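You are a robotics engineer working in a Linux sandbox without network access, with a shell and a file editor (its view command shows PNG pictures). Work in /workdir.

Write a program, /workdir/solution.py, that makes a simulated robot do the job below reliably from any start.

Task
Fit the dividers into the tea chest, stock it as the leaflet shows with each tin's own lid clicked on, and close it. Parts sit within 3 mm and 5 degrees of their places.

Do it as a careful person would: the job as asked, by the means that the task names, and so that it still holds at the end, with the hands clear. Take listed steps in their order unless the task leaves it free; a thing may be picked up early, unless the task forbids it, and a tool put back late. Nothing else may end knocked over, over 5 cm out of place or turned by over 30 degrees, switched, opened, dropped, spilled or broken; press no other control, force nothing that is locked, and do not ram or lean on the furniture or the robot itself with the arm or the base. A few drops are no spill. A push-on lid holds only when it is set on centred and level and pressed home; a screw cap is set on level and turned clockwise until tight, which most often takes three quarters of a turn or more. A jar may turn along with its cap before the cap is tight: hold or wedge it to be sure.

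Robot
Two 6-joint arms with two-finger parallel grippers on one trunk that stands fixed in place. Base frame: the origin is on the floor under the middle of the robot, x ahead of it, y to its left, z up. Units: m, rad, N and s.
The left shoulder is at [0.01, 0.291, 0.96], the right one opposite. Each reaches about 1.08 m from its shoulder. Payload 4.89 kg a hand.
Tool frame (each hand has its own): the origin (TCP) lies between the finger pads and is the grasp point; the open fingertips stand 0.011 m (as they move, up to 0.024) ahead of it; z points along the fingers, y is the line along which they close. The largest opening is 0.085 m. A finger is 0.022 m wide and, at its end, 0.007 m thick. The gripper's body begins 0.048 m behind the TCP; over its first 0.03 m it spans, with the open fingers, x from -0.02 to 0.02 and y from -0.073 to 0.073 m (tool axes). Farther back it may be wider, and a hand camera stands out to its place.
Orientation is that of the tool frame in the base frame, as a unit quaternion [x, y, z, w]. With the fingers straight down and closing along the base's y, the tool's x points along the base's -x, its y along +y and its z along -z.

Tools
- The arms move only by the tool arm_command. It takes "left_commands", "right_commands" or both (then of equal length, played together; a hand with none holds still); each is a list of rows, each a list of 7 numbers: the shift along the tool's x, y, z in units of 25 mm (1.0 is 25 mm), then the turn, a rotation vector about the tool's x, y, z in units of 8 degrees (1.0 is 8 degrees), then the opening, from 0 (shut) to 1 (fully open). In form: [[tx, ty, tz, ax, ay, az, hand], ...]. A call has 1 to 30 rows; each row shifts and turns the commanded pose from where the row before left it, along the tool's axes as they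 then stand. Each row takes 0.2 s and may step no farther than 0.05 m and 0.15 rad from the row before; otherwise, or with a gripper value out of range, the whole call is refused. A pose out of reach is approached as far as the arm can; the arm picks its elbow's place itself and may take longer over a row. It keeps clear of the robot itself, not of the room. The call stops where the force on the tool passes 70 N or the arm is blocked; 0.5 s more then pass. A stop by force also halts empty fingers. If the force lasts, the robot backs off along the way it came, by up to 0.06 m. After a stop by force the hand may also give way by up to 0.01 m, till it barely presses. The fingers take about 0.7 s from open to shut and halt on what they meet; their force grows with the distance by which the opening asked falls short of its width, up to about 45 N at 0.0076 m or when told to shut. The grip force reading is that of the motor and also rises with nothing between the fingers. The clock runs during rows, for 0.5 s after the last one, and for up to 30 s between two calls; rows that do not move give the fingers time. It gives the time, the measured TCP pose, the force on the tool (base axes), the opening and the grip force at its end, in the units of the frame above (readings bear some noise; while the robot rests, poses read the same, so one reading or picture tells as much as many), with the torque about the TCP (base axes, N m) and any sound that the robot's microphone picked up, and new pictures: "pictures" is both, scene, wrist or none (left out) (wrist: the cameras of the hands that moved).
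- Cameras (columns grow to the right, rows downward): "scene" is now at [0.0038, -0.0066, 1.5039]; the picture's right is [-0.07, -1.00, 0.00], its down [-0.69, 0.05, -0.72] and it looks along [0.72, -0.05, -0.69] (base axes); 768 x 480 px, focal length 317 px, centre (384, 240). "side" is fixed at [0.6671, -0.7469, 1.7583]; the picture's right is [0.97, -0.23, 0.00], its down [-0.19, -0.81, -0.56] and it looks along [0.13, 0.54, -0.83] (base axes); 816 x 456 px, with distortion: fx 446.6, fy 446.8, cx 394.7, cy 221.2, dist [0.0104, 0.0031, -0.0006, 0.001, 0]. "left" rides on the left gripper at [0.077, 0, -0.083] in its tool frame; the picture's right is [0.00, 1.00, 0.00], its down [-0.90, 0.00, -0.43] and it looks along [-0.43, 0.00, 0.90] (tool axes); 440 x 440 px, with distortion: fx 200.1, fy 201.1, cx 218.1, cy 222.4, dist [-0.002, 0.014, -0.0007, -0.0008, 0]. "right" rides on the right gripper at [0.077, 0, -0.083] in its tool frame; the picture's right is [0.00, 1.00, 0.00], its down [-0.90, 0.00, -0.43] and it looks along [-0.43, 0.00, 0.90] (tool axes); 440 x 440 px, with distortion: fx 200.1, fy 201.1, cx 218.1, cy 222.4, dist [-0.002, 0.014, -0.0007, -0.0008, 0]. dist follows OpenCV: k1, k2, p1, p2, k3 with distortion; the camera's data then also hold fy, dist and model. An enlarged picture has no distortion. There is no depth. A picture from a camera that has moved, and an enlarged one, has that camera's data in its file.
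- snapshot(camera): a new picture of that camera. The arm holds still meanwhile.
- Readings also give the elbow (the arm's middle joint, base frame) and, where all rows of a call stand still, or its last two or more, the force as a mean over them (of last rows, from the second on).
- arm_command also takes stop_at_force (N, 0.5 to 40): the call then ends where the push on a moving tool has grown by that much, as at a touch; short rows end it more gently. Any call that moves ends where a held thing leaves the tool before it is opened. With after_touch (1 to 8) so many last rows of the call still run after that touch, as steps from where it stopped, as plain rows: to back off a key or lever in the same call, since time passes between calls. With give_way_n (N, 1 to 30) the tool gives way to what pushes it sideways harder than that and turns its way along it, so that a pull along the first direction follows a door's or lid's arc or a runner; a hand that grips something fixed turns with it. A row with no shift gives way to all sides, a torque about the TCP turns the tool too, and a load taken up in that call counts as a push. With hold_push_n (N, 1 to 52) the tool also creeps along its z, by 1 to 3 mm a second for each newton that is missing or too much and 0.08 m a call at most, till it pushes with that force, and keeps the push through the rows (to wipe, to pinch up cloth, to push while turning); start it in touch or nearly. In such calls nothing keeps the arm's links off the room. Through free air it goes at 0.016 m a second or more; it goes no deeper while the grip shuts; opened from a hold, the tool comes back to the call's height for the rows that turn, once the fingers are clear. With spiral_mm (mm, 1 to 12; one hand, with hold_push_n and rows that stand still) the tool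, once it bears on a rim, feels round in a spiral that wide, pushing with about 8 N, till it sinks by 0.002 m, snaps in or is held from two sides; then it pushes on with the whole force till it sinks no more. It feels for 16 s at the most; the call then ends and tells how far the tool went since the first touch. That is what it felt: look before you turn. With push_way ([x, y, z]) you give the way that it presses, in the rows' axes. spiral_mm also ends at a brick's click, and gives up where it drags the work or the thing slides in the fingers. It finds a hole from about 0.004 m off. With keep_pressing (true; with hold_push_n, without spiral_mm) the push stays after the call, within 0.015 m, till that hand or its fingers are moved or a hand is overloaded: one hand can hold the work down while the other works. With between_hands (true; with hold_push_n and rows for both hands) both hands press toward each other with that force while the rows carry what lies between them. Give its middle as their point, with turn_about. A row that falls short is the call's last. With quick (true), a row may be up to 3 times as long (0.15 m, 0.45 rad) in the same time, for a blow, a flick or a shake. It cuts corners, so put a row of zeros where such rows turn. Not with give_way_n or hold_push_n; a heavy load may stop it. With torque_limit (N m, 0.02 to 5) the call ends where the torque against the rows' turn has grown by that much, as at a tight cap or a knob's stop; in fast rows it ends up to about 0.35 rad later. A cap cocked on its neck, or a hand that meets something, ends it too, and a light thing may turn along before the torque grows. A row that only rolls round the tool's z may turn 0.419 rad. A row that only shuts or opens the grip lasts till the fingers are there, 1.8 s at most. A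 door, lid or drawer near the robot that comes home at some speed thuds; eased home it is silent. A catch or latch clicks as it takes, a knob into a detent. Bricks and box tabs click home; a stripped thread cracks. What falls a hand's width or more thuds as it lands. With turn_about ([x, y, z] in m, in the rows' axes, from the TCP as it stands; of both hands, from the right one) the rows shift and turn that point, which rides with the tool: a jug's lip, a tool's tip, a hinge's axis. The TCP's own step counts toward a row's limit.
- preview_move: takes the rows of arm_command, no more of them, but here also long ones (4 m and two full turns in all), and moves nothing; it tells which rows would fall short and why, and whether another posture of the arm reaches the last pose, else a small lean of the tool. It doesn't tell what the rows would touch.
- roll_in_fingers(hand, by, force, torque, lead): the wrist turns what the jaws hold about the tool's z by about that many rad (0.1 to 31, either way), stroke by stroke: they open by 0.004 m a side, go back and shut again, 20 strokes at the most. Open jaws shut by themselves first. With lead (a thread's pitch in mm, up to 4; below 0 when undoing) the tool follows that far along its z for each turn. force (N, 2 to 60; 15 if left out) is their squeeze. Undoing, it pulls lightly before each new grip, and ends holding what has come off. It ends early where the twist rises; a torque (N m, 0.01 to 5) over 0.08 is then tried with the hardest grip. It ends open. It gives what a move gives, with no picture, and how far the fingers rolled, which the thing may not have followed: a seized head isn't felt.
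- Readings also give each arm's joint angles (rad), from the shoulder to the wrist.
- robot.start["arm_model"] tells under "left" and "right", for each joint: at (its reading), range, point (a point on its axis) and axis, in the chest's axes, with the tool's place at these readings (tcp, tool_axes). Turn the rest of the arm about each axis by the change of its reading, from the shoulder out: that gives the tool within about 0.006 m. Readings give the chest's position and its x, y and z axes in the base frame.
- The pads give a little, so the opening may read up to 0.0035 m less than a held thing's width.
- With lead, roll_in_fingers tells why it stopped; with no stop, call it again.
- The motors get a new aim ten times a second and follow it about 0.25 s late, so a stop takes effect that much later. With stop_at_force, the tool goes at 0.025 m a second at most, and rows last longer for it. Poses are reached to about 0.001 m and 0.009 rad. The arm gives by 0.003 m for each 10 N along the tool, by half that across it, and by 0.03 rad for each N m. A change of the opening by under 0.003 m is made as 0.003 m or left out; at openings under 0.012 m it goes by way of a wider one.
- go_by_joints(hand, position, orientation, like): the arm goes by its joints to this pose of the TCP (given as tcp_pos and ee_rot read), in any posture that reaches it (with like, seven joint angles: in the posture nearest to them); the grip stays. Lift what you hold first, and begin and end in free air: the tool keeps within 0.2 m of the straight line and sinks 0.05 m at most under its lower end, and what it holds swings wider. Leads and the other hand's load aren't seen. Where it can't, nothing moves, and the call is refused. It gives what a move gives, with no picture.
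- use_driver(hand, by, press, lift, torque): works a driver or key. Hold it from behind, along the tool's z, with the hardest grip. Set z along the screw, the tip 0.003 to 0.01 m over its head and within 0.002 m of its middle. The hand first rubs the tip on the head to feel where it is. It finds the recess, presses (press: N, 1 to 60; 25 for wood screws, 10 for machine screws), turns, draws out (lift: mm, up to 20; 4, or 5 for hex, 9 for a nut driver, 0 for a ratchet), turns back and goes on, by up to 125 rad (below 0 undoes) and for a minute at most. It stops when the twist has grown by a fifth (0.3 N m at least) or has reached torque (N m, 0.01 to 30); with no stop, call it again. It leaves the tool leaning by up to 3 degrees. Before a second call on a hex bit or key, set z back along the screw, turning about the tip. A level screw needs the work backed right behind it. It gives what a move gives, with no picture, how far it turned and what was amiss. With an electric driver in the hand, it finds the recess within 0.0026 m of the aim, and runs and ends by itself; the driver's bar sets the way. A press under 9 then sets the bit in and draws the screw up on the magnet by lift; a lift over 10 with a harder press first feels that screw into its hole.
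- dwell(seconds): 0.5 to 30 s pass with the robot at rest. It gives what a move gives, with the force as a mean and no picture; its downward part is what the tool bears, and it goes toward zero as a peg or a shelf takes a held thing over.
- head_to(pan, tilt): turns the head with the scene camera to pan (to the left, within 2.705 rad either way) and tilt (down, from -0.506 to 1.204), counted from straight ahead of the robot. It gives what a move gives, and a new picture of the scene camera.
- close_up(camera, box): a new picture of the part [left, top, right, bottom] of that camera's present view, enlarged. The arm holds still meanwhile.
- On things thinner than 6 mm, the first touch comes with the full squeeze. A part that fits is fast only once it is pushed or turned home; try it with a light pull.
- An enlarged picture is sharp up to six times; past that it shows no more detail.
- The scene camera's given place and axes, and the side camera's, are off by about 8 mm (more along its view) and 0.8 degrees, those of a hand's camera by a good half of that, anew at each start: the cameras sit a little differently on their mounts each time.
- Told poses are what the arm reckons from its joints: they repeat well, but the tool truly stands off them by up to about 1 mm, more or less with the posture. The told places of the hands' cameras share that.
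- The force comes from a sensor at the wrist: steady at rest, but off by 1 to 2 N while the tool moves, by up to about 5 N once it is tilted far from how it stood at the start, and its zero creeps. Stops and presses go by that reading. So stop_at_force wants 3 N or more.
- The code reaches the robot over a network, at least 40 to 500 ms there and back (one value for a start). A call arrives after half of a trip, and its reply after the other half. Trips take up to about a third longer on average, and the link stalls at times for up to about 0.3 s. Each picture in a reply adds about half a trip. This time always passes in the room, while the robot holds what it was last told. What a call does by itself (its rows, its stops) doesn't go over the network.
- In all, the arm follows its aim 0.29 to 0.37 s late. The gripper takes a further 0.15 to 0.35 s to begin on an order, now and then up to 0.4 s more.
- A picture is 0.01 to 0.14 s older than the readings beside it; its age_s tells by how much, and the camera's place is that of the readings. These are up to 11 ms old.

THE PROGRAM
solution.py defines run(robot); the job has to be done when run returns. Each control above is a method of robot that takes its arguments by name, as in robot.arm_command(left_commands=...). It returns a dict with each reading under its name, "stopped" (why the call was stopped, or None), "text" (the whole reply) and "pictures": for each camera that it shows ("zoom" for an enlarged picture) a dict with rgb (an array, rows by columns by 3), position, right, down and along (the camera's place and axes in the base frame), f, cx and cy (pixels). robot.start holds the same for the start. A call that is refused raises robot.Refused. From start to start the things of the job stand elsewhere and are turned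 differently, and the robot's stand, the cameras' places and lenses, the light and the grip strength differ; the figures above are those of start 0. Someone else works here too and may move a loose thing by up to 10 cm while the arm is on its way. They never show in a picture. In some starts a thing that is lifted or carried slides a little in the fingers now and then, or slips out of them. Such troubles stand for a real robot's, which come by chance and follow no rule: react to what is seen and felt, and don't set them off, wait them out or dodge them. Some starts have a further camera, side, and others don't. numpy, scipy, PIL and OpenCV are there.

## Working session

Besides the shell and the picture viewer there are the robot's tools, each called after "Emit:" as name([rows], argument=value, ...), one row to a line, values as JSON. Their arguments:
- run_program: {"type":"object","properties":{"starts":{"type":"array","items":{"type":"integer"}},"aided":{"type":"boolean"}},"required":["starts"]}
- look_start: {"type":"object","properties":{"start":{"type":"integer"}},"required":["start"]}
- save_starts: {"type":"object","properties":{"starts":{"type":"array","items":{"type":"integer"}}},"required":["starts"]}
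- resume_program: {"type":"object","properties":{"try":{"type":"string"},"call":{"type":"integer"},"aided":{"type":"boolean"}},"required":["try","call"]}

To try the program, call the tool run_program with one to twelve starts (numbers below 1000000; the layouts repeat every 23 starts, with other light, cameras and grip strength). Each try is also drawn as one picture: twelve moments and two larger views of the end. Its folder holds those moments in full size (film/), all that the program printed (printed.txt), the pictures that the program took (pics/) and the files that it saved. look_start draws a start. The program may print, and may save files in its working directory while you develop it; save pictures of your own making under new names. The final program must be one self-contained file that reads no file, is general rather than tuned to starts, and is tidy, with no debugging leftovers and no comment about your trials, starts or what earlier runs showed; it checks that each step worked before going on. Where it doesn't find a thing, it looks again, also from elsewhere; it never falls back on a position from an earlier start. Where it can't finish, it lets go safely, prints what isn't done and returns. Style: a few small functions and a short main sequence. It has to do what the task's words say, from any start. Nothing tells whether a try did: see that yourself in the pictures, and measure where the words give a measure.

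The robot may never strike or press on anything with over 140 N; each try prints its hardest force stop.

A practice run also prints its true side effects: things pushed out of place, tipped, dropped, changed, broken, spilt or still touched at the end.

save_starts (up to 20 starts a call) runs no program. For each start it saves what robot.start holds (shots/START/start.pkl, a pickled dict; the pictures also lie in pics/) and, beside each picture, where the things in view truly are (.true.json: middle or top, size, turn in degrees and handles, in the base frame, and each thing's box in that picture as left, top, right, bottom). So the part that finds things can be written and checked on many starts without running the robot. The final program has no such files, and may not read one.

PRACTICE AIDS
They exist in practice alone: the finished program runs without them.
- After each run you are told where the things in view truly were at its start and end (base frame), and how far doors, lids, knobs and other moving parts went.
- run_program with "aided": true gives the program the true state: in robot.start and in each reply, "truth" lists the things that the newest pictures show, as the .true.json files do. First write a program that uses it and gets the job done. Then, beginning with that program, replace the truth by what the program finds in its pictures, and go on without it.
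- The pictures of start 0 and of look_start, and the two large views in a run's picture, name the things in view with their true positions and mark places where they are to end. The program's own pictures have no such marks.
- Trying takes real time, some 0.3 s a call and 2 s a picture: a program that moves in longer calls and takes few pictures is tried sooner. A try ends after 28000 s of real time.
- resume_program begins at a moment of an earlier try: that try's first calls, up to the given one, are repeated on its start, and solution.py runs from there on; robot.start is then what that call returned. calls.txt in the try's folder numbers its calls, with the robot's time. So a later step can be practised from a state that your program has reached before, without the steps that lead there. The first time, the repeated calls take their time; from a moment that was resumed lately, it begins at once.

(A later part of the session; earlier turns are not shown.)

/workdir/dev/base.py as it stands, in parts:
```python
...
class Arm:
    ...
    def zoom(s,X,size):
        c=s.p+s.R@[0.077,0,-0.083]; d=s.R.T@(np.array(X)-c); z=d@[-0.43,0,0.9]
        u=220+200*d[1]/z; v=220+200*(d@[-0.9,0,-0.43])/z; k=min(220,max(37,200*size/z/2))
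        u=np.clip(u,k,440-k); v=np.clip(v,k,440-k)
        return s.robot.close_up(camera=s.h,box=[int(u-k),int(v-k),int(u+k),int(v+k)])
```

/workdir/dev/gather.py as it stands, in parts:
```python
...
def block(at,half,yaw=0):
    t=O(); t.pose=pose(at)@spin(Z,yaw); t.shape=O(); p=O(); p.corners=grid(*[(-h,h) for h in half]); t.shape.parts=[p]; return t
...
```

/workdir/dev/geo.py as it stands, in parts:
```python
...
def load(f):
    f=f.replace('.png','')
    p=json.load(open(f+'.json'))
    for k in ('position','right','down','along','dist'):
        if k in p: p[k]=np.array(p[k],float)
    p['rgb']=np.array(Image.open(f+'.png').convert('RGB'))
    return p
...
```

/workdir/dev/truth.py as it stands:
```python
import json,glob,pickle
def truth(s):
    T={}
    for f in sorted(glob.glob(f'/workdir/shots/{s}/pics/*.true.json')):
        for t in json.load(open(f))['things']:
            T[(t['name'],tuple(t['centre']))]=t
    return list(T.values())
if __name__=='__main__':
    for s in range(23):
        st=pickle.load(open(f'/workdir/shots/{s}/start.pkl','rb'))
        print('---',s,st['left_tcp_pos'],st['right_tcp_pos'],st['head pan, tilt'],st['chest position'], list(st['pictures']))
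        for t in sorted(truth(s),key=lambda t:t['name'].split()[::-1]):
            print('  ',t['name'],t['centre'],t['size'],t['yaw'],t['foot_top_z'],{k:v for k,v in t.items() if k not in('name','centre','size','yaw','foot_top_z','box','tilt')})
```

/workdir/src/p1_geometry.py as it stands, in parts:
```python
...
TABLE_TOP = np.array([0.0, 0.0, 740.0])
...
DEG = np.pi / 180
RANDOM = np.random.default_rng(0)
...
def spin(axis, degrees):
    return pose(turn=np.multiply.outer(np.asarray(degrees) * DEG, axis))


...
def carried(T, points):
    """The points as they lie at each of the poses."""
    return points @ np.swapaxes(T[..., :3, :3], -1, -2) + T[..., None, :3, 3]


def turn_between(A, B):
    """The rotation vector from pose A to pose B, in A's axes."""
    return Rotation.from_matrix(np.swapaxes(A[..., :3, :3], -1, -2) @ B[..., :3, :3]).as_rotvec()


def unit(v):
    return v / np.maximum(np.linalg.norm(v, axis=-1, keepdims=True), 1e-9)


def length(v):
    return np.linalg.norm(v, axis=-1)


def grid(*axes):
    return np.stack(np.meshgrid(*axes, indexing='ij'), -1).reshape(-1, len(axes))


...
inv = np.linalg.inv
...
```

View /tmp/a.png

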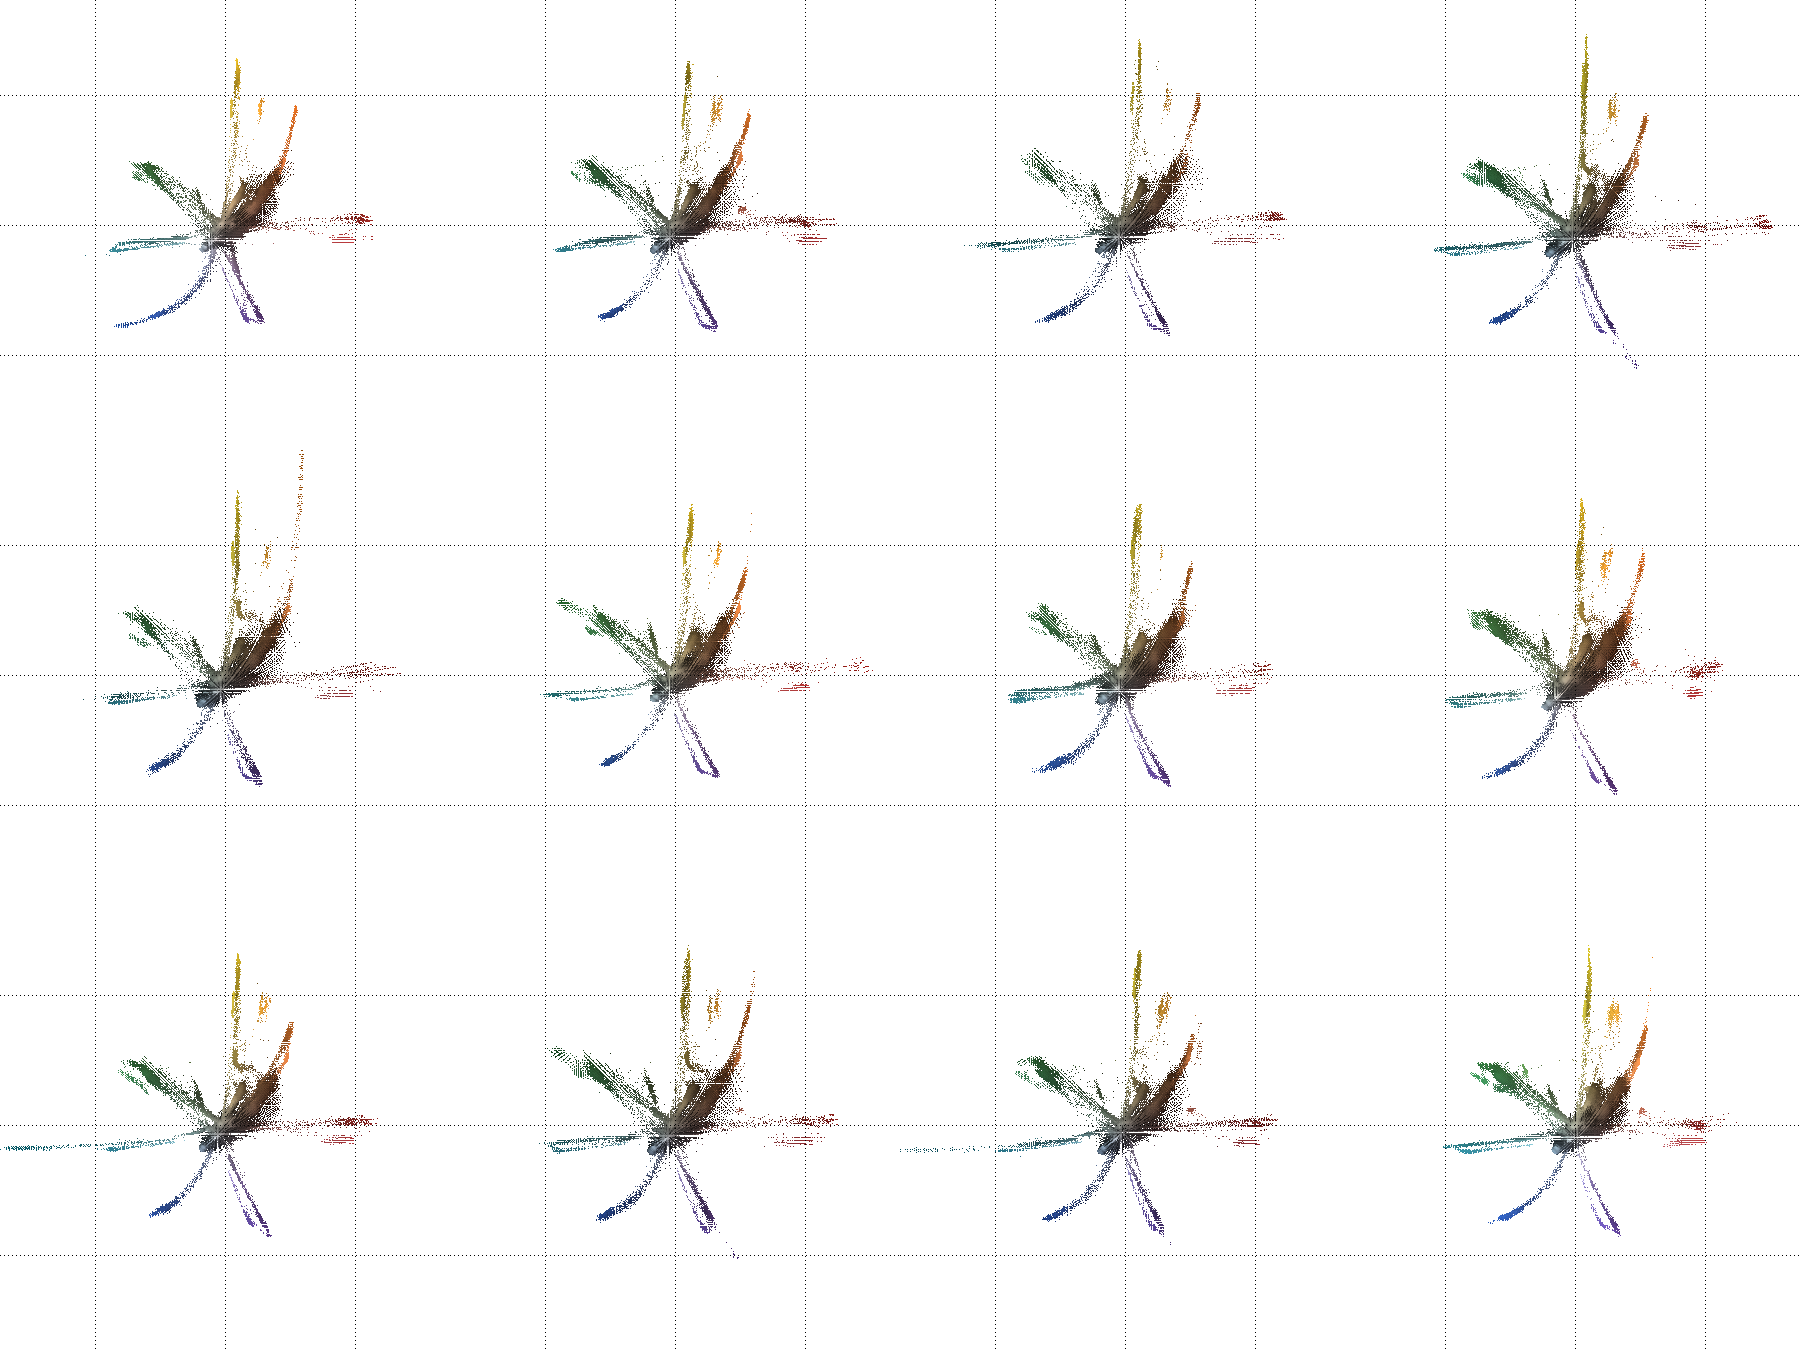

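```bash
cd /workdir && cat > src/p2_things.py <<'E'
# ---------------------------------------------------------------- the things

class Part:
    """A box, or a cylinder about z, with points on its edges and faces."""

    def __init__(self, size, at=(0, 0, 0), round=False, turn=(0, 0, 0)):
        self.half, self.round, self.pose = np.array(size) / 2, round, pose(at, turn)
        angles = np.arange(0, 360, 10) if round else np.arange(45, 360, 90)
        ring = spin(Z, angles)[:, :3, 0] * self.half * (1 if round else np.sqrt(2))
        sides = np.roll(ring, -1, 0) - ring
        up = self.half[2] * Z
        corners = np.concatenate([ring + up, ring - up])
        normals = np.concatenate([unit(np.cross(sides, Z)), [Z, -Z]])
        lines = [(a + h, d) for a, d in zip(ring, sides) for h in (up, -up)]
        lines += [] if round else [(a - up, 2 * up) for a in ring]
        step = np.clip(max(size) / 40, 2.5, 6)
        edges = [(a + t * d, unit(d)) for a, d in lines for t in middles(length(d), step)]
        self.corners, self.normals = carried(self.pose, corners), normals @ self.pose[:3, :3].T
        self.offsets = (self.corners @ self.normals.T).max(0)
        self.edges = carried(self.pose, np.array([e[0] for e in edges]))
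        self.tangents = np.array([e[1] for e in edges]) @ self.pose[:3, :3].T

    def faces(self, step):
        """Points spread over the faces, and their normals scaled by the area they stand for."""
        points, areas = [], []
        for axis in ((2,) if self.round else (0, 1, 2)):
            spans = [middles(2 * h, step) * 2 * h - h if i != axis else [-h, h] for i, h in enumerate(self.half)]
            face = grid(*spans)
            area = np.sign(face) * np.eye(3)[axis] * 8 * self.half.prod() / self.half[axis] / len(face)
            inside = length(face[:, :2]) < (self.half[0] if self.round else np.inf)
            points, areas = points + [face[inside]], areas + [area[inside]]
        if self.round:
            girth, height = 2 * np.pi * self.half[0], 2 * self.half[2]
            angle, z = grid(360 * middles(girth, step), height * (middles(height, step) - 0.5)).T
            out = spin(Z, angle)[:, :3, 0]
            points, areas = points + [out * self.half[0] + np.outer(z, Z)], areas + [out * girth * height / len(z)]
        return carried(self.pose, np.concatenate(points)), np.concatenate(areas) @ self.pose[:3, :3].T

    def contours(self, eye):
        """Edge points and their tangents, with a cylinder's flanks as they show from the eye."""
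        if not self.round:
            return self.edges, self.tangents
        x, y, _ = carried(inv(self.pose), eye[None])[0]
        flank = np.arccos(min(1, self.half[0] / np.hypot(x, y)))
        angle, z = grid(np.arctan2(y, x) + np.array([-flank, flank]), middles(2 * self.half[2], 3) * 2 - 1).T
        points = carried(self.pose, np.column_stack([np.cos(angle), np.sin(angle), z]) * self.half)
        return np.concatenate([self.edges, points]), np.concatenate([self.tangents, 0 * points + self.pose[:3, 2]])

    def hides(self, eye, points, grow):
        """Which points lie in or behind this part as seen from the eye."""
        room, rate = self.offsets + grow - self.normals @ eye, (points - eye) @ self.normals.T
        crossing = room / np.where(abs(rate) < 1e-9, 1e-9, rate)
        return np.where(rate < 0, crossing, 0).max(1) < np.minimum(np.where(rate >= 0, crossing, 1).min(1), 1)


def middles(span, step):
    """The middles of the equal pieces of a span, as shares of it."""
    count = int(np.ceil(span / step - 1e-6))
    return (np.arange(count) + 0.5) / count


def span_part(xs, ys, zs):
    return Part(np.ptp([xs, ys, zs], axis=1), np.mean([xs, ys, zs], axis=1))


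class Shape:
    """parts: what is solid; hull: what is coloured; outline: what shows edges."""

    def __init__(self, kind, parts, step, hull=None, outline=None, paint=None):
        self.kind, self.parts, self.outline = kind, parts, outline or parts
        self.corners = np.concatenate([part.corners for part in parts])
        self.radius = length(self.corners).max()
        self.skin, self.areas = map(np.concatenate, zip(*(part.faces(step) for part in hull or parts)))
        self.paint = paint(self.skin) if paint else np.full(len(self.skin), '')


BOX = Part((250, 134, 74))
CHEST = Shape('chest', [Part((250, 134, 8), -33 * Z)] + [Part((250, 11, 74), s * 61.5 * Y) for s in (1, -1)]
              + [Part((11, 112, 74), s * 119.5 * X) for s in (1, -1)], 15, [BOX], [BOX, Part((228, 112, 66), 4 * Z)])
TIN = Shape('tin', [Part((46, 46, 56), round=True)], 6, paint=lambda p: np.where(p[:, 2] > 27.9, 'tea', ''))
LID = Shape('lid', [Part((52, 52, 11), round=True)], 5)
CARTON = Shape('carton', [Part((49, 49, 60))], 7)
LONG = Shape('divider', [Part((234, 4, 44))], 9)
SHORT = Shape('divider', [Part((118, 4, 44))], 7)
KNOB = Part((24, 24, 20), 7 * Z, round=True)
FRAME = [Part((250, 18, 10), (0, s * 58, -8)) for s in (1, -1)] + [Part((22, 98, 10), (x, 0, -8)) for x in (-114, 0, 114)]
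SLAB = Part((250, 134, 10), -8 * Z)
COVER = Shape('cover', [SLAB, KNOB], 8, FRAME, [SLAB])


@dataclass(eq=False)
class Thing:
    name: str
    shape: Shape
    colour: str
    pose: np.ndarray = None

    @property
    def at(self):
        return self.pose[:3, 3]

    @property
    def corners(self):
        return carried(self.pose, self.shape.corners)


E
cat > src/p3_vision.py <<'E'
# ---------------------------------------------------------------- seeing

# Colours against the table's, in logarithms: red - green, blue - green, brightness.
PALETTE = {'table': [(0, 0, 0), (-0.01, 0.02, -0.4)], 'white': [(-0.04, 0.12, 0.45)], 'dark': [(-0.05, 0.1, -0.9)],
           'wood': [(0.35, -0.25, -0.4), (0.3, -0.15, -0.7)], 'tan': [(0.13, -0.25, 0.15)], 'tea': [(0.15, -0.05, -0.6)],
           'red': [(1.0, 0, -0.4)], 'yellow': [(0.1, -1.0, 0)], 'green': [(-0.6, -0.4, -0.3)], 'blue': [(-0.5, 0.7, -0.3)],
           'orange': [(0.52, -0.65, 0.1)], 'teal': [(-0.7, 0.15, -0.1)], 'purple': [(0.25, 0.68, -0.2)]}
COLOURS = list(PALETTE)


def camera_pose(picture):
    axes = np.array([picture[name] for name in ('right', 'down', 'along')]).T
    return pose(1000 * np.asarray(picture['position']) - TABLE_TOP, Rotation.from_matrix(axes).as_rotvec())


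def colour_shares(shades):
    """How likely each colour of the palette is, for pixels given against the table's colour."""
    red, green, blue = np.moveaxis(np.log(shades + 0.1), -1, 0)
    a, b, light = red - green, blue - green, (red + green + blue) / 3 - 0.1
    likelihoods = []
    for samples in PALETTE.values():
        total = 0
        for a0, b0, light0 in samples:
            depth = np.hypot(a0, b0)
            c, s = np.float32((a0 / depth, b0 / depth) if depth else (1, 0))
            along, across = np.float32((0.04 + 0.18 * depth, 0.04 + 0.07 * depth))
            miss = ((c * a + s * b - float(depth)) / along) ** 2 + ((c * b - s * a) / across) ** 2
            total = total + (1 + (miss + ((light - light0) / 0.28) ** 2) / 8) ** -5.5 / (along * across)
        likelihoods.append(total)
    return np.array(likelihoods) / np.sum(likelihoods, 0)


class View:
    """A picture with its camera, and the parts of the hand that may be in the way."""

    def __init__(self, picture, eye, blockers=()):
        self.eye, self.told, self.blockers = eye, camera_pose(picture), list(blockers)
        self.f, self.centre = picture['f'], np.array([picture['cx'], picture['cy']]) - 0.5
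        self.rgb = np.asarray(picture['rgb'], np.float32)
        self.size = np.array(self.rgb.shape[1::-1])
        self.tones = cv2.GaussianBlur(np.log(self.rgb + 25), (0, 0), 0.8)
        self.shares, self.free = None, np.ones(self.rgb.shape[:2], np.float32)

    @property
    def pose(self):
        return self.told @ self.eye.error

    def project(self, points):
        q = (points - self.pose[:3, 3]) @ self.pose[:3, :3]
        return self.f * q[..., :2] / np.maximum(q[..., 2:], 1) + self.centre

    def inside(self, pixels, border=0):
        return ((pixels >= border) & (pixels <= self.size - 1 - border)).all(-1)

    def onto(self, pixels, height):
        """Where the pixels' rays meet a level plane."""
        rays = np.column_stack([(pixels - self.centre) / self.f, np.ones(len(pixels))]) @ self.pose[:3, :3].T
        return self.pose[:3, 3] + rays * ((height - self.pose[2, 3]) / np.minimum(rays[:, 2], -1e-3))[:, None]

    def share(self, colour):
        if self.shares is None:
            self.shares = colour_shares(cv2.GaussianBlur(self.rgb, (0, 0), 1) / self.eye.table)
        return self.shares[COLOURS.index(colour)]

    def evidence(self, colour):
        """1 where the colour shows, -1 on the bare table, a little under 0 where something else does."""
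        if colour == 'tea':
            return self.free * (self.share('tea') + 0.6 * (self.share('wood') + self.share('dark'))) - self.share('table')
        return (1 + 0.3) * self.share(colour) * self.free - 0.3 - 0.7 * self.share('table')

    def silhouette(self, thing, grow=0):
        mask = np.zeros(self.rgb.shape[:2], np.uint8)
        for part in thing.shape.parts:
            outline = cv2.convexHull(np.clip(self.project(carried(thing.pose, part.corners)), -9999, 9999).astype(np.int32))
            cv2.fillConvexPoly(mask, outline, 1)
            cv2.polylines(mask, [outline], True, 1, 1 + round(2 * grow * self.f / length(thing.at - self.pose[:3, 3])))
        return mask > 0

    def hidden(self, points, things, grow):
        """Which points lie behind the things or the hand."""
        hidden = np.zeros(len(points), bool)
        for thing in list(things) + self.blockers:
            local = carried(inv(thing.pose), np.vstack([self.pose[:3, 3], points]))
            for part in thing.shape.parts:
                hidden |= part.hides(local[0], local[1:], grow)
        return hidden


def pick(image, pixels):
    """The image between its pixels; 0 outside it."""
    flat = pixels.reshape(-1, 2).astype(np.float32)
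    maps = np.resize(flat, (len(flat) // 1000 + 1, 1000, 2))
    values = cv2.remap(image, maps, None, cv2.INTER_LINEAR).reshape(-1, *image.shape[2:])
    return values[:len(flat)].reshape(pixels.shape[:-1] + image.shape[2:])


def freedom(shape, shifts=(1, 1, 0), turns=(0, 0, 1), axes=np.eye(4)):
    """The ways a thing may move, as a matrix that maps unit steps to shifts and turns of about 1 mm."""
    R, none = axes[:3, :3], np.zeros((3, 3))
    return np.block([[R * shifts, none], [none, R * turns / shape.radius]])


def nudged(T, twist):
    """Poses shifted, and turned about their own origins, in the table's axes."""
    moved = pose(turn=twist[..., 3:]) @ T
    moved[..., :3, 3] = T[..., :3, 3] + twist[..., :3]
    return moved


def colour_fit(thing, views):
    """A function that scores poses by the area of the right colour that they cover, and gives the area in view."""
    shape = thing.shape
    layers = [(view, shape.paint == paint, view.evidence(paint or thing.colour))
              for view in views for paint in np.unique(shape.paint)]

    def score(T):
        total, seen = 0, 0
        for view, chosen, evidence in layers:
            eye = (inv(T) @ view.pose)[..., None, :3, 3]
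            areas = np.maximum((unit(eye - shape.skin[chosen]) * shape.areas[chosen]).sum(-1), 0)
            pixels = view.project(carried(T, shape.skin[chosen]))
            total, seen = total + (areas * pick(evidence, pixels)).sum(-1), seen + (areas * view.inside(pixels)).sum(-1)
        return total, seen
    return score


def climb(score, seeds, ways, stride):
    """Improves the best seeds by random steps that shrink; gives the best pose and its score."""
    poses, scores = seeds, score(seeds)
    for count, size in zip(np.geomspace(30, 3, 12).astype(int), np.geomspace(stride, 0.5, 12)):
        poses = poses[np.argsort(-scores)[:count]]
        twists = size * RANDOM.standard_normal((len(poses), 240 // len(poses), 6)) @ ways.T
        twists[:, 0] = 0
        tries = nudged(poses[:, None], twists)
        results = score(tries)
        poses, scores = tries[np.arange(len(poses)), results.argmax(1)], results.max(1)
    return poses[scores.argmax()], scores.max()


@dataclass
class Matches:
    """Points on a thing's edges, and where in a picture edges were found across them."""
    view: View
    points: np.ndarray
    normals: np.ndarray
    found: np.ndarray
    weights: np.ndarray

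    def misses(self, T):
        """The distances in mm, with their rates of change by the thing's and by the camera's twist."""
        C, world = self.view.pose, carried(T, self.points)
        q = (world - C[:3, 3]) @ C[:3, :3]
        misses = ((self.view.project(world) - self.found) * self.normals).sum(1) * q[:, 2] / self.view.f
        g = np.column_stack([self.normals, -(self.normals * q[:, :2]).sum(1) / q[:, 2]])
        G = g @ C[:3, :3].T
        return misses, np.hstack([G, np.cross(world - T[:3, 3], G)]), -np.hstack([g, np.cross(q, g)])


def edge_matches(view, thing, T, others, reach):
    """Looks for the thing's edges within reach (mm) of where they would show at pose T."""
    eye = (inv(T) @ view.pose)[:3, 3]
    points, tangents = map(np.concatenate, zip(*(part.contours(eye) for part in thing.shape.outline)))
    world = carried(T, points)
    pixels = view.project(world)
    span = int(np.clip(reach * view.f / length(eye), 2, 25)) + 2
    keep = view.inside(pixels, span + 3) & ~view.hidden(world, others, 1)
    keep &= ~np.any([part.hides(eye, points, -0.3) for part in thing.shape.parts], 0)
    points, pixels = points[keep], pixels[keep]
    along = unit(view.project(carried(T, points + tangents[keep])) - pixels)
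    normals = along[:, ::-1] * (1, -1)
    offsets = np.arange(-span, span + 1)
    strips = pixels[:, None, None] + offsets[:, None, None] * normals[:, None, None] \
        + np.arange(-3, 4, 1.5)[:, None] * along[:, None, None]
    slope = length(np.diff(pick(view.tones, strips).mean(2), axis=1))
    before, peak, after = slope[:, :-2], slope[:, 1:-1], slope[:, 2:]
    place = offsets[1:-2] + 0.5 + (after - before) / np.maximum(4 * peak - 2 * after - 2 * before, 1e-6)
    worth = np.where((peak >= before) & (peak > after), np.sqrt(peak) * np.exp(-np.clip(place / span, -2, 2) ** 2), 0)
    best = np.arange(len(points)), worth.argmax(1)
    weights = np.clip((peak[best] - 0.012) / 0.04, 0, 1) * (worth[best] > 0)
    return Matches(view, points, normals, pixels + normals * np.clip(place[best], -span, span)[:, None], weights)


def adjust(T, matches, ways, spread, eyes=()):
    """Moves the pose, and the mounts of the eyes named, till the matched edges agree best."""
    count = 6 + 6 * len(eyes)
    for _ in range(3):
        normal, pull = np.eye(count), np.zeros(count)
        normal[:6, :6] *= 0.2
        for m in matches:
            misses, by_thing, by_camera = m.misses(T)
            rates = np.hstack([by_thing @ ways] + [by_camera * MOUNT_PLAY * (m.view.eye is eye) for eye in eyes])
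            weights = m.weights * m.view.eye.trust / (1 + (misses / spread) ** 2) ** 2
            normal += rates.T @ (rates * weights[:, None])
            pull -= rates.T @ (weights * misses)
        for i, eye in enumerate(eyes, 1):
            pull[6 * i:6 * i + 6] -= np.r_[eye.error[:3, 3], turn_between(np.eye(4), eye.error)] / MOUNT_PLAY
        steps = np.linalg.solve(normal, pull).reshape(-1, 6)
        T = nudged(T, ways @ steps[0])
        for eye, step in zip(eyes, steps[1:] * MOUNT_PLAY):
            eye.error = eye.error @ pose(step[:3], step[3:])
    return T


MOUNT_PLAY = np.array([8, 8, 8, 0.014, 0.014, 0.014])


def refine(thing, T, views, others, ways, reaches=(4, 2.5, 1.5, 1), eyes=()):
    """Fits the pose to the edges in the views; gives it and the share of the edges that then agree."""
    for reach in reaches:
        matches = [edge_matches(view, thing, T, others, reach) for view in views]
        T = adjust(T, matches, ways, 0.6 * reach, eyes)
    agreed = np.concatenate([(abs(m.misses(T)[0]) < 0.4 + 0.5 * length(T[:3, 3] - m.view.pose[:3, 3]) / m.view.f)
                             & (m.weights > 0.1) for m in matches])
    return T, agreed.sum() / max(len(agreed), 30)


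E
cat > dev/off.py <<'E'
import sys,glob,json,time; sys.path.insert(0,'/workdir/dev')
from geo import load
from truth import truth
from PIL import Image
exec(''.join(open(f'/workdir/src/{n}.py').read() for n in('p1_geometry','p2_things','p3_vision','p4_arm')))
np.set_printoptions(precision=2,suppress=True,linewidth=170)
class FakeEye:
    def __init__(s,trust=1): s.error=np.eye(4); s.table=None; s.trust=trust
def draw(view,things,gain=1.4,scale=2,matches=None):
    im=cv2.resize(np.clip(view.rgb*gain,0,255).astype(np.uint8),None,fx=scale,fy=scale,interpolation=cv2.INTER_CUBIC)
    for t in things:
        if t.pose is None: continue
        eye=(inv(t.pose)@view.pose)[:3,3]
        for p in t.shape.outline:
            pts=p.contours(eye)[0]; pts=pts[~np.any([q.hides(eye,pts,-.3) for q in t.shape.parts],0)]
            for u,v in (view.project(carried(t.pose,pts))+.5)*scale:
                if 0<=u<im.shape[1]-1 and 0<=v<im.shape[0]-1: im[int(v):int(v)+1+(scale>1),int(u):int(u)+1+(scale>1)]=(0,255,255) if t.colour not in('teal','white') else (255,0,255)
    return im
def sheet(ims,n,f='/tmp/a.png'):
    h=max(i.shape[0] for i in ims); w=max(i.shape[1] for i in ims); W=np.zeros((h*((len(ims)+n-1)//n),w*n,3),np.uint8)
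    for k,i in enumerate(ims): W[k//n*h:k//n*h+i.shape[0],k%n*w:k%n*w+i.shape[1]]=i
    Image.fromarray(W).save(f)
def true_things(s):
    out=[]
    for t in truth(s%23):
        n=t['name']; c=n.split()[0]
        sh,col=(COVER,'wood') if n=='tea chest lid' else (CHEST,'wood') if n=='tea chest' else (LONG,'tan') if c=='long' else (SHORT,'tan') if c=='short' else (LID,c) if 'lid' in n else (TIN,c) if 'tin' in n else (CARTON,c)
        T=pose(1000*np.array(t['centre'])-TABLE_TOP)@spin(Z,t['yaw'])
        if sh is LID: T[2,3]=5.5
        out.append(Thing(n,sh,col,T))
    return out
def dataset():
    for d in sorted(glob.glob('/workdir/runs/01[23]_*')):
        s=int(d.split('start')[1]); fs=sorted(glob.glob(d+'/pics/*zoom.png')); eyes=[FakeEye() for i in range(3)]
        views=[View(load(f),eyes[0 if i<5 else 1 if i<9 else 2]) for i,f in enumerate(fs)]
        things=true_things(s); g=grid(np.arange(650,1000,8),np.arange(-400,500,8),[0.])
        for e in eyes:
            px=[]
            for v in views:
                if v.eye is e:
                    uv=v.project(g); ok=v.inside(uv)&~v.hidden(g,things,12); px.append(pick(v.rgb,uv[ok]))
            e.table=np.median(np.concatenate(px),0)
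        yield s,views,eyes,things
E
cat > /tmp/cal.py <<'E'
exec(open('/workdir/dev/off.py').read())
import pickle
ims=[]; out={}
for s,views,eyes,things in dataset():
    chest=[t for t in things if t.shape is CHEST][0]; others=[t for t in things if t is not chest]; T0=chest.pose
    t0=time.time(); ms=[]; qs=[]
    for v in views[4:]:
        fit=colour_fit(chest,[v]); ways=freedom(CHEST)
        seeds=nudged(T0,12*RANDOM.standard_normal((100,6))@ways.T)
        T,sc=climb(lambda T:fit(T)[0],seeds,freedom(CHEST,(1,1,.5),(0,0,1)),6)
        T,q=refine(chest,T,[v],[],freedom(CHEST,(1,1,1),(.3,.3,1)),(6,4,2.5,1.5,1)); qs.append(q)
        ms.append(edge_matches(v,chest,T,[],1))
    T=T0
    for sp in(30,5,1): T=adjust(T,ms,freedom(CHEST),sp,eyes)
    T,q=refine(chest,T,views[4:],others,freedom(CHEST),(1.5,1),eyes)
    e=inv(T0)@T
    print(s,np.array(qs),'q%.2f'%q,(T-T0)[:2,3],'%.2f'%(turn_between(T0,T)[2]/DEG),'t%.1f'%(time.time()-t0))
    print('    ',*[np.r_[e.error[:3,3],turn_between(np.eye(4),e.error)/DEG] for e in eyes])
    print('    per view',*[np.r_[(lambda U:np.r_[(U-T)[:3,3]])(refine(chest,T,[v],others,freedom(CHEST,(1,1,1)),(1.5,1))[0])].round(1) for v in views[4:]])
    chest.pose=T; out[s]=(T,[e.error for e in eyes])
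    if s in(24,26): ims+=[draw(v,[chest],scale=1) for v in views[5:]]
sheet(ims,4); pickle.dump(out,open('/workdir/dev/cal.pkl','wb'))
E
cp /tmp/cal.py dev/cal.py; python3 /tmp/cal.py
```

```text
24 [0.61 0.54 0.6  0.48 0.54 0.42 0.7  0.6  0.49] q0.62 [0.3 0.3] -0.43 t1.7
     [ -0.78 -10.43  -5.55  -0.65  -0.21   0.29] [ -6.44   1.8  -10.3    0.68   0.72   1.05] [-3.62  3.8  -4.11 -0.02 -0.16 -0.16]
    per view [-0.1 -0.   0.1] [-0.2  0.2 -0.6] [ 0.7  0.  -0.1] [-0.2 -0.6 -0.2] [-0.1 -0.1 -1. ] [0.2 0.3 1.2] [-0.2  0.2  0.8] [-0.1  0.5  0.4] [0.1 1.  0.8]
25 [0.93 0.6  0.7  0.64 0.58 0.51 0.49 0.51 0.57] q0.50 [ 0.33 -1.28] 0.67 t1.7
     [ -1.87 -12.53 -10.18  -0.06   0.07  -0.66] [ 4.72 -6.48 -9.93 -1.34 -0.44  0.09] [-12.74  14.4    3.41   2.24   1.65   0.7 ]
    per view [ 0.1  0.  -0.1] [ 0.4  0.2 -0.2] [-0.1 -0.5  0.9] [-0.   0.   0.1] [-0.   0.4 -0.9] [ 0.3 -0.3  0.6] [-0.1 -0.1 -1.2] [-0.2  0.6  1.1] [-0.1 -0.1  0.1]
26 [0.97 0.57 0.66 0.6  0.67 0.6  0.61 0.42 0.63] q0.55 [0.72 1.21] -0.07 t1.7
     [-3.94 -0.4  -6.35  0.56 -0.28  0.88] [ 0.81  1.58 -8.61 -0.07 -0.22 -0.2 ] [-10.03  -7.79  -5.04  -2.08   0.91   0.65]
    per view [ 0.  0. -0.] [-0.  -0.8  0.9] [-0.1  0.2 -0.4] [-0.2  0.   0.2] [-0.   0.1  0.1] [-0.4 -0.1  1. ] [-0.4 -0.4  1. ] [-0.2  0.3  1.5] [ 0.  -0.  -0.8]
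27 [0.96 0.59 0.57 0.7  0.6  0.62 0.61 0.66 0.48] q0.53 [-1.4   0.75] 0.32 t1.7
     [ 2.95 -6.54  1.44  0.16 -0.22  0.07] [ 5.54 -2.75 -2.68 -0.68 -0.33  0.12] [  1.35  -4.02 -12.05  -1.78  -0.47   0.38]
    per view [-0. -0.  0.] [ 1.  -0.6  2.8] [-0.   0.   2.2] [ 0.  -0.4  0.8] [0.6 0.2 1.1] [-0.2  0.5  0.3] [0.3 0.3 1.8] [-0.3  0.1  0.6] [-0.4 -0.1 -0. ]
28 [0.97 0.59 0.55 0.67 0.6  0.68 0.75 0.64 0.44] q0.53 [ 0.92 -0.58] -0.10 t1.7
     [ -3.61  -3.56 -20.34   0.1    0.2   -0.1 ] [  6.19   1.06 -12.97  -0.92  -1.55   0.33] [-4.21 -0.46 -2.9  -0.05  0.04  0.4 ]
    per view [ 0.2  0.  -0.1] [ 0.2  0.4 -0.5] [ 0.6 -0.4  1.9] [ 0.3 -0.2 -0.2] [ 0.6 -0.5 -0.8] [0.2 0.7 1.9] [-0.2 -0.3  0.3] [ 0.2  0.2 -0.6] [-0.2  0.4  0.4]
29 [0.94 0.53 0.46 0.7  0.63 0.63 0.55 0.7  0.66] q0.68 [-0.1  -1.87] -0.40 t1.7
     [ 5.31 -4.43  5.29 -0.33 -0.17 -0.27] [ -1.42  -3.34 -11.09  -1.01  -0.3   -0.  ] [ 0.4  -1.47  0.08  0.17 -0.34 -0.17]
    per view [-0.  0.  0.] [ 0.4  0.3 -0.4] [0.5 0.1 1.2] [ 1.3 -0.2  1.4] [ 0.5 -0.2  0.3] [ 0.   0.  -0.1] [-0.3 -0.1  0.1] [-0.6  0.3  0.5] [-0.6  0.2  0.3]
30 [0.63 0.47 0.63 0.6  0.47 0.56 0.86 0.62 0.65] q0.42 [1.34 0.39] 1.03 t1.7
     [-18.43  -6.36  18.94   0.     0.96   0.05] [ -2.01 -10.48 -15.99  -1.96   0.51  -0.67] [-2.1   2.08 -1.03 -0.26  0.62 -0.83]
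    per view [-0.3 -0.2  0.4] [ 0.7  0.1 -1. ] [-0.2  0.6  1.3] [0.3 0.  0.2] [-0.5 -0.3  0.3] [-0.   0.7  3.5] [-0.8 -1.3  1.8] [-0.5 -0.   0.2] [ 0.7  0.9 -1.2]
31 [0.93 0.5  0.43 0.56 0.48 0.69 0.71 0.9  0.9 ] q0.68 [ 1.01 -1.15] 0.42 t1.7
     [ -4.23   3.05 -10.58  -0.3    0.08   0.58] [ -1.36   8.8  -13.03  -0.35  -0.23  -0.09] [  6.12   2.75 -13.08  -0.48  -0.13   0.02]
    per view [ 0.1  0.  -0.1] [-0.4  0.5 -0.9] [ 0.1  1.  -1.1] [0.  1.2 0. ] [0.1 0.4 0.7] [-0.1 -0.1  0. ] [-0.  -0.1  0.1] [ 0.1 -0.  -0.1] [ 0.   0.2 -0.2]
32 [0.96 0.53 0.71 0.64 0.59 0.64 0.61 0.65 0.51] q0.48 [1.15 2.5 ] 0.22 t1.7
     [ 1.02  1.73 13.51 -0.08  0.42  0.71] [ -5.61  -7.48 -16.34  -1.42   0.43   0.01] [ -8.21  -3.86 -12.28  -0.77   0.53  -0.14]
    per view [-0.1 -0.   0.1] [-0.4  0.3  0.1] [ 0.5 -0.1 -1.3] [ 0.  -0.6 -0.4] [-0.1  0.   1.6] [-0.2  0.5  1.1] [0.  0.1 1.6] [ 0.5  0.9 -2.5] [ 0.7 -0.1 -0. ]
33 [0.98 0.48 0.75 0.52 0.59 0.55 0.68 0.53 0.5 ] q0.51 [-1.09  0.71] -0.01 t1.7
     [ -2.92 -10.42   8.12   1.17  -0.53   0.2 ] [-8.48 -4.42 -3.73 -1.22  1.21  1.23] [-7.84  8.39 -9.51  1.2   0.58  0.77]
    per view [-0.1 -0.   0.1] [-0.  -0.2 -0.4] [0.6 0.1 0.1] [-0.2  0.2  0.6] [0.2 0.2 0.2] [ 0.4 -0.7 -1.5] [-0.2 -0.4  0.3] [ 0.3 -0.2 -0.7] [0.1 0.2 1.3]
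34 [0.74 0.45 0.5  0.45 0.63 0.62 0.65 0.65 0.6 ] q0.51 [-0.21 -0.24] -0.79 t1.7
     [11.37 -2.36 -9.94 -0.24 -1.14  1.17] [ 11.59  -6.62 -10.48  -2.59  -2.74   0.36] [ 14.64  -0.88 -18.45  -1.07  -1.53  -0.35]
    per view [ 0.2  0.  -0.2] [0.2 0.1 1.2] [ 0.  -0.2  0.3] [ 0.7 -0.2  0.4] [-0.5 -0.   1.1] [0.9 0.5 0.1] [ 0.   0.1 -0.2] [-0.1 -0.1  0.8] [-0.1 -0.   0. ]
46 [0.6  0.39 0.64 0.54 0.64 0.57 0.64 0.63 0.54] q0.75 [0.65 0.9 ] 0.76 t1.8
     [ -9.47  -8.43 -14.26  -0.69  -0.04   0.25] [ -0.42  -1.06 -15.24   0.19   0.33  -0.17] [-0.17  0.54  1.38 -0.15  0.47 -0.62]
    per view [ 0.2 -0.3 -0.3] [ 0.  -0.3  0. ] [-0.   0.  -0.2] [-0.  -0.2  0. ] [ 0.2 -0.  -0.2] [-0.5  0.3  1. ] [-1.1  0.1  1.2] [-0.8  0.3  0.7] [-0.7  0.8  1.2]
```

```bash
cd /workdir && cat > /tmp/v.py <<'E'
exec(open('/workdir/dev/off.py').read())
import pickle; cal=pickle.load(open('/workdir/dev/cal.pkl','rb'))
for s,views,eyes,things in dataset():
    if s!=46: continue
    chest=[t for t in things if t.shape is CHEST][0]; chest.pose=cal[s][0]
    for e,x in zip(eyes,cal[s][1]): e.error=x
    sheet([draw(v,[chest],scale=2,gain=1.8) for v in (views[6],views[9])],2)
E
python3 /tmp/v.py
```

```text
(no output)
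```

View /tmp/a.png

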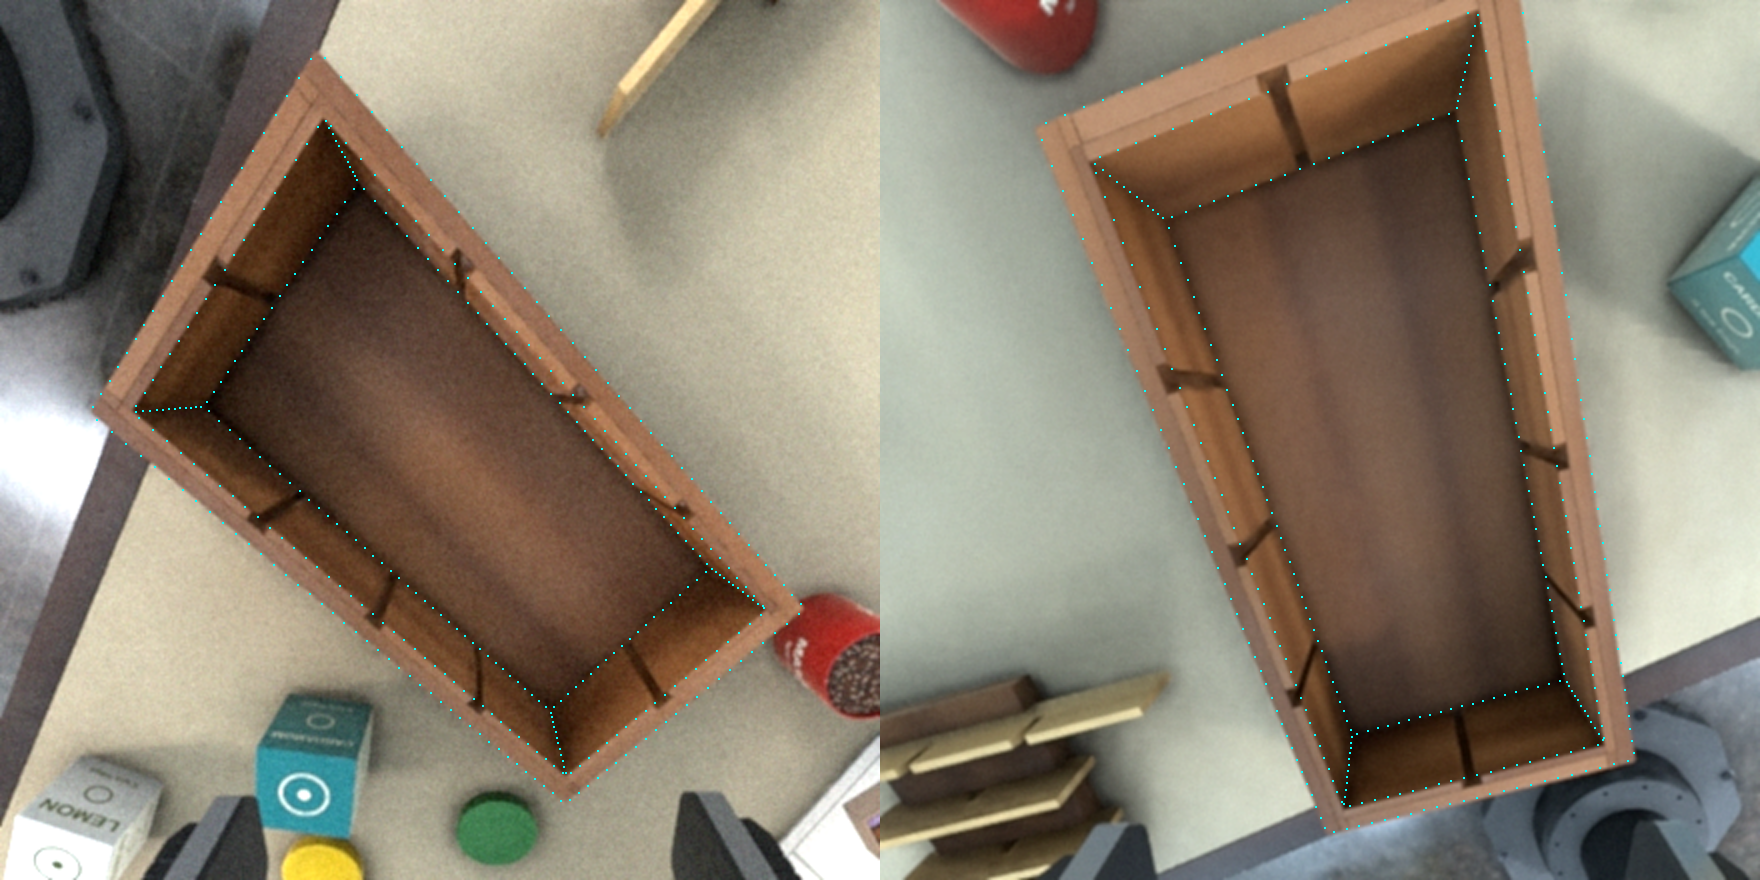

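```bash
cd /workdir && cat > /tmp/v.py <<'E'
exec(open('/workdir/dev/off.py').read())
import pickle; cal=pickle.load(open('/workdir/dev/cal.pkl','rb'))
def group(p):
    outer=(abs(p[:,0])>124)|(abs(p[:,1])>66); 
    lvl=np.where(p[:,2]>36.9,0,np.where((p[:,2]<-36.9)|(~outer&(p[:,2]<-28.9)),1,2))
    return (~outer)*3+lvl
D=list(dataset())
for use in ([0,1,2,3,4,5],[0,1,2],[0,4,5,1,2]):
  R={k:[] for k in range(6)}; E=[]
  for s,views,eyes,things in D:
    chest=[t for t in things if t.shape is CHEST][0]; others=[t for t in things if t is not chest]; T=cal[s][0]
    for e,x in zip(eyes,cal[s][1]): e.error=x
    for reach in(3,3,3,2,2,2,1.5,1.5,1):
        ms=[edge_matches(v,chest,T,others,reach) for v in views[4:]]
        for m in ms: m.weights=m.weights*np.isin(group(m.points),use)
        T=adjust(T,ms,freedom(CHEST),.6*reach,eyes)
    E+=[np.r_[e.error[:3,3],turn_between(np.eye(4),e.error)/DEG] for e in eyes[1:]]
    for v in views[5:]:
        m=edge_matches(v,chest,T,others,3); r,J,_=m.misses(T); out=m.points*[1,1,0]; out=np.where(abs(out[:,:1])-58>abs(out[:,1:2]),out*[1,0,0],out*[0,1,0])
        sg=np.sign(((out@T[:3,:3].T)*J[:,:3]).sum(1)); g=group(m.points)
        for k in R: R[k]+=list((-r*sg)[(g==k)&(m.weights>.2)])
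  print(use,'mean',np.mean(E,0),'sd',np.std(E,0))
  for k in R: print('  ',['out top','out bot','out vert','in top','floor','in vert'][k],len(R[k]),np.percentile(R[k],[10,25,50,75,90]))
E
python3 /tmp/v.py
```

```text
[0, 1, 2, 3, 4, 5] mean [-1.88  0.52 -7.09 -0.3   0.17  0.2 ] sd [7.42 5.81 6.38 1.08 1.11 0.63]
   out top 11227 [-1.65 -0.41 -0.12  0.27  1.08]
   out bot 602 [-1.15 -0.57 -0.16  0.18  1.08]
   out vert 360 [-1.95 -0.87 -0.19  0.22  0.97]
   in top 10823 [-1.24 -0.37  0.03  0.38  1.44]
   floor 10266 [-1.58 -0.37  0.31  1.19  2.19]
   in vert 4014 [-1.74 -0.66  0.01  0.9   2.14]
[0, 1, 2] mean [-0.99  0.25 -9.14 -0.38 -0.01  0.18] sd [5.85 5.77 6.97 1.01 0.72 0.51]
   out top 11839 [-1.11 -0.33 -0.04  0.28  0.98]
   out bot 613 [-1.07 -0.37 -0.01  0.29  1.45]
   out vert 370 [-1.54 -0.41 -0.    0.33  1.12]
   in top 10838 [-1.36 -0.51  0.08  0.47  1.54]
   floor 9914 [-1.65 -0.53  0.4   1.4   2.38]
   in vert 3947 [-1.7  -0.7   0.04  0.99  2.11]
[0, 4, 5, 1, 2] mean [-0.8   0.2  -7.42 -0.39 -0.02  0.17] sd [7.31 5.51 6.27 1.19 0.99 0.53]
   out top 11664 [-1.51 -0.41 -0.11  0.22  0.98]
   out bot 547 [-1.1  -0.48 -0.11  0.13  0.45]
   out vert 349 [-1.9  -0.82 -0.12  0.3   0.96]
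   in top 10829 [-1.27 -0.44  0.08  0.47  1.53]
   floor 10265 [-1.6  -0.33  0.32  1.2   2.11]
   in vert 4022 [-1.61 -0.57  0.02  0.85  1.94]
```

```bash
cd /workdir && cat > /tmp/v.py <<'E'
exec(open('/workdir/dev/off.py').read())
import pickle; cal=pickle.load(open('/workdir/dev/cal.pkl','rb'))
def group(p):
    outer=(abs(p[:,0])>124)|(abs(p[:,1])>66); 
    lvl=np.where(p[:,2]>36.9,0,np.where((p[:,2]<-36.9)|(~outer&(p[:,2]<-28.9)),1,2))
    return (~outer)*3+lvl
D=list(dataset())
for use in ([0,1,2,3,4,5],[0,1,2]):
  R={k:[] for k in range(6)}; E=[]
  for s,views,eyes,things in D:
    chest=[t for t in things if t.shape is CHEST][0]; others=[t for t in things if t is not chest]
    for e,x in zip(eyes,cal[s][1]): e.error=x
    for v in views[5:]:
        T=cal[s][0]
        for reach in(4,4,3,3,3,2,2,2,1.5,1.5,1):
            m=edge_matches(v,chest,T,others,reach)
            m.weights=m.weights*np.isin(group(m.points),use)
            T=adjust(T,[m],3*freedom(CHEST,(1,1,1),(1,1,1)),.6*reach)
        C=inv(v.told)@v.pose@inv(T)@cal[s][0]; C=inv(v.told)@cal[s][0]@inv(T)@v.pose
        if s in(25,30,34) and len(use)==3: print(s,np.r_[C[:3,3],turn_between(np.eye(4),C)/DEG])
        m=edge_matches(v,chest,T,others,3); r,J,_=m.misses(T); out=m.points*[1,1,0]; out=np.where(abs(out[:,:1])-58>abs(out[:,1:2]),out*[1,0,0],out*[0,1,0])
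        sg=np.sign(((out@T[:3,:3].T)*J[:,:3]).sum(1)); g=group(m.points)
        for k in R: R[k]+=list((-r*sg)[(g==k)&(m.weights>.2)])
  for k in R: print('  ',['out top','out bot','out vert','in top','floor','in vert'][k],len(R[k]),np.percentile(R[k],[10,25,50,75,90]))
E
python3 /tmp/v.py
```

```text
   out top 11724 [-1.   -0.27 -0.08  0.19  0.5 ]
   out bot 617 [-0.53 -0.19 -0.02  0.15  0.66]
   out vert 359 [-1.89 -0.52 -0.02  0.4   1.19]
   in top 10964 [-1.01 -0.32 -0.    0.2   1.06]
   floor 10249 [-1.46 -0.28  0.2   0.9   2.09]
   in vert 4029 [-1.48 -0.48  0.01  0.77  1.93]
25 [  0.68   3.54 -11.46   0.75   0.3   -0.02]
25 [ 33.44 -10.82  -9.82  -2.15  -5.81  -2.66]
25 [ -5.11 -19.13 -13.45  -4.15   1.28   0.98]
25 [ 10.47  -4.98 -13.38  -1.21  -1.    -0.55]
25 [-29.01  28.34  10.44   4.41   5.05   0.25]
25 [-2.57  2.53 -5.03 -0.79 -0.22 -0.03]
25 [-6.46 29.29  8.94  5.39  0.2  -1.37]
25 [ -5.19 -13.94 -10.53  -4.59  -0.03   0.49]
30 [ 19.34 -20.55 -18.42  -3.42  -4.48  -1.05]
30 [-29.01 -17.28 -16.96  -3.88   5.16   2.18]
30 [ -1.12  -5.76 -19.58  -1.11  -0.71  -0.81]
30 [ -5.98  -4.64 -16.37   0.07   1.25  -0.73]
30 [-0.83  1.56  1.94 -0.03  0.5  -0.89]
30 [-3.81  2.2   2.15 -0.33  0.73 -0.7 ]
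30 [-1.72  5.11  3.67  0.08  0.52 -0.88]
30 [ 0.47  2.62  2.41 -0.34  0.5  -0.84]
34 [  1.05  -1.68 -12.04  -2.35  -0.01   0.74]
34 [ 0.32  3.46 -8.53 -0.01 -0.79  1.09]
34 [ 15.65  -8.52 -12.13  -3.33  -2.75  -0.88]
34 [ 2.41  0.05 -8.25 -0.91 -1.46  0.97]
34 [ 15.7    4.26 -17.88  -0.12  -1.52   0.1 ]
34 [  5.02   8.33 -17.92   0.87   0.44   0.87]
34 [ -2.87  16.91 -18.33   2.74   1.87   1.5 ]
34 [ 29.13 -20.39 -24.97  -5.43  -3.73  -2.46]
   out top 11975 [-0.5  -0.16 -0.02  0.14  0.42]
   out bot 746 [-0.69 -0.27 -0.02  0.13  0.36]
   out vert 408 [-1.43 -0.29  0.05  0.31  0.72]
   in top 10834 [-1.31 -0.5   0.04  0.36  1.48]
   floor 9808 [-1.84 -0.63  0.36  1.41  2.48]
   in vert 3899 [-1.68 -0.7   0.01  0.93  2.01]
```

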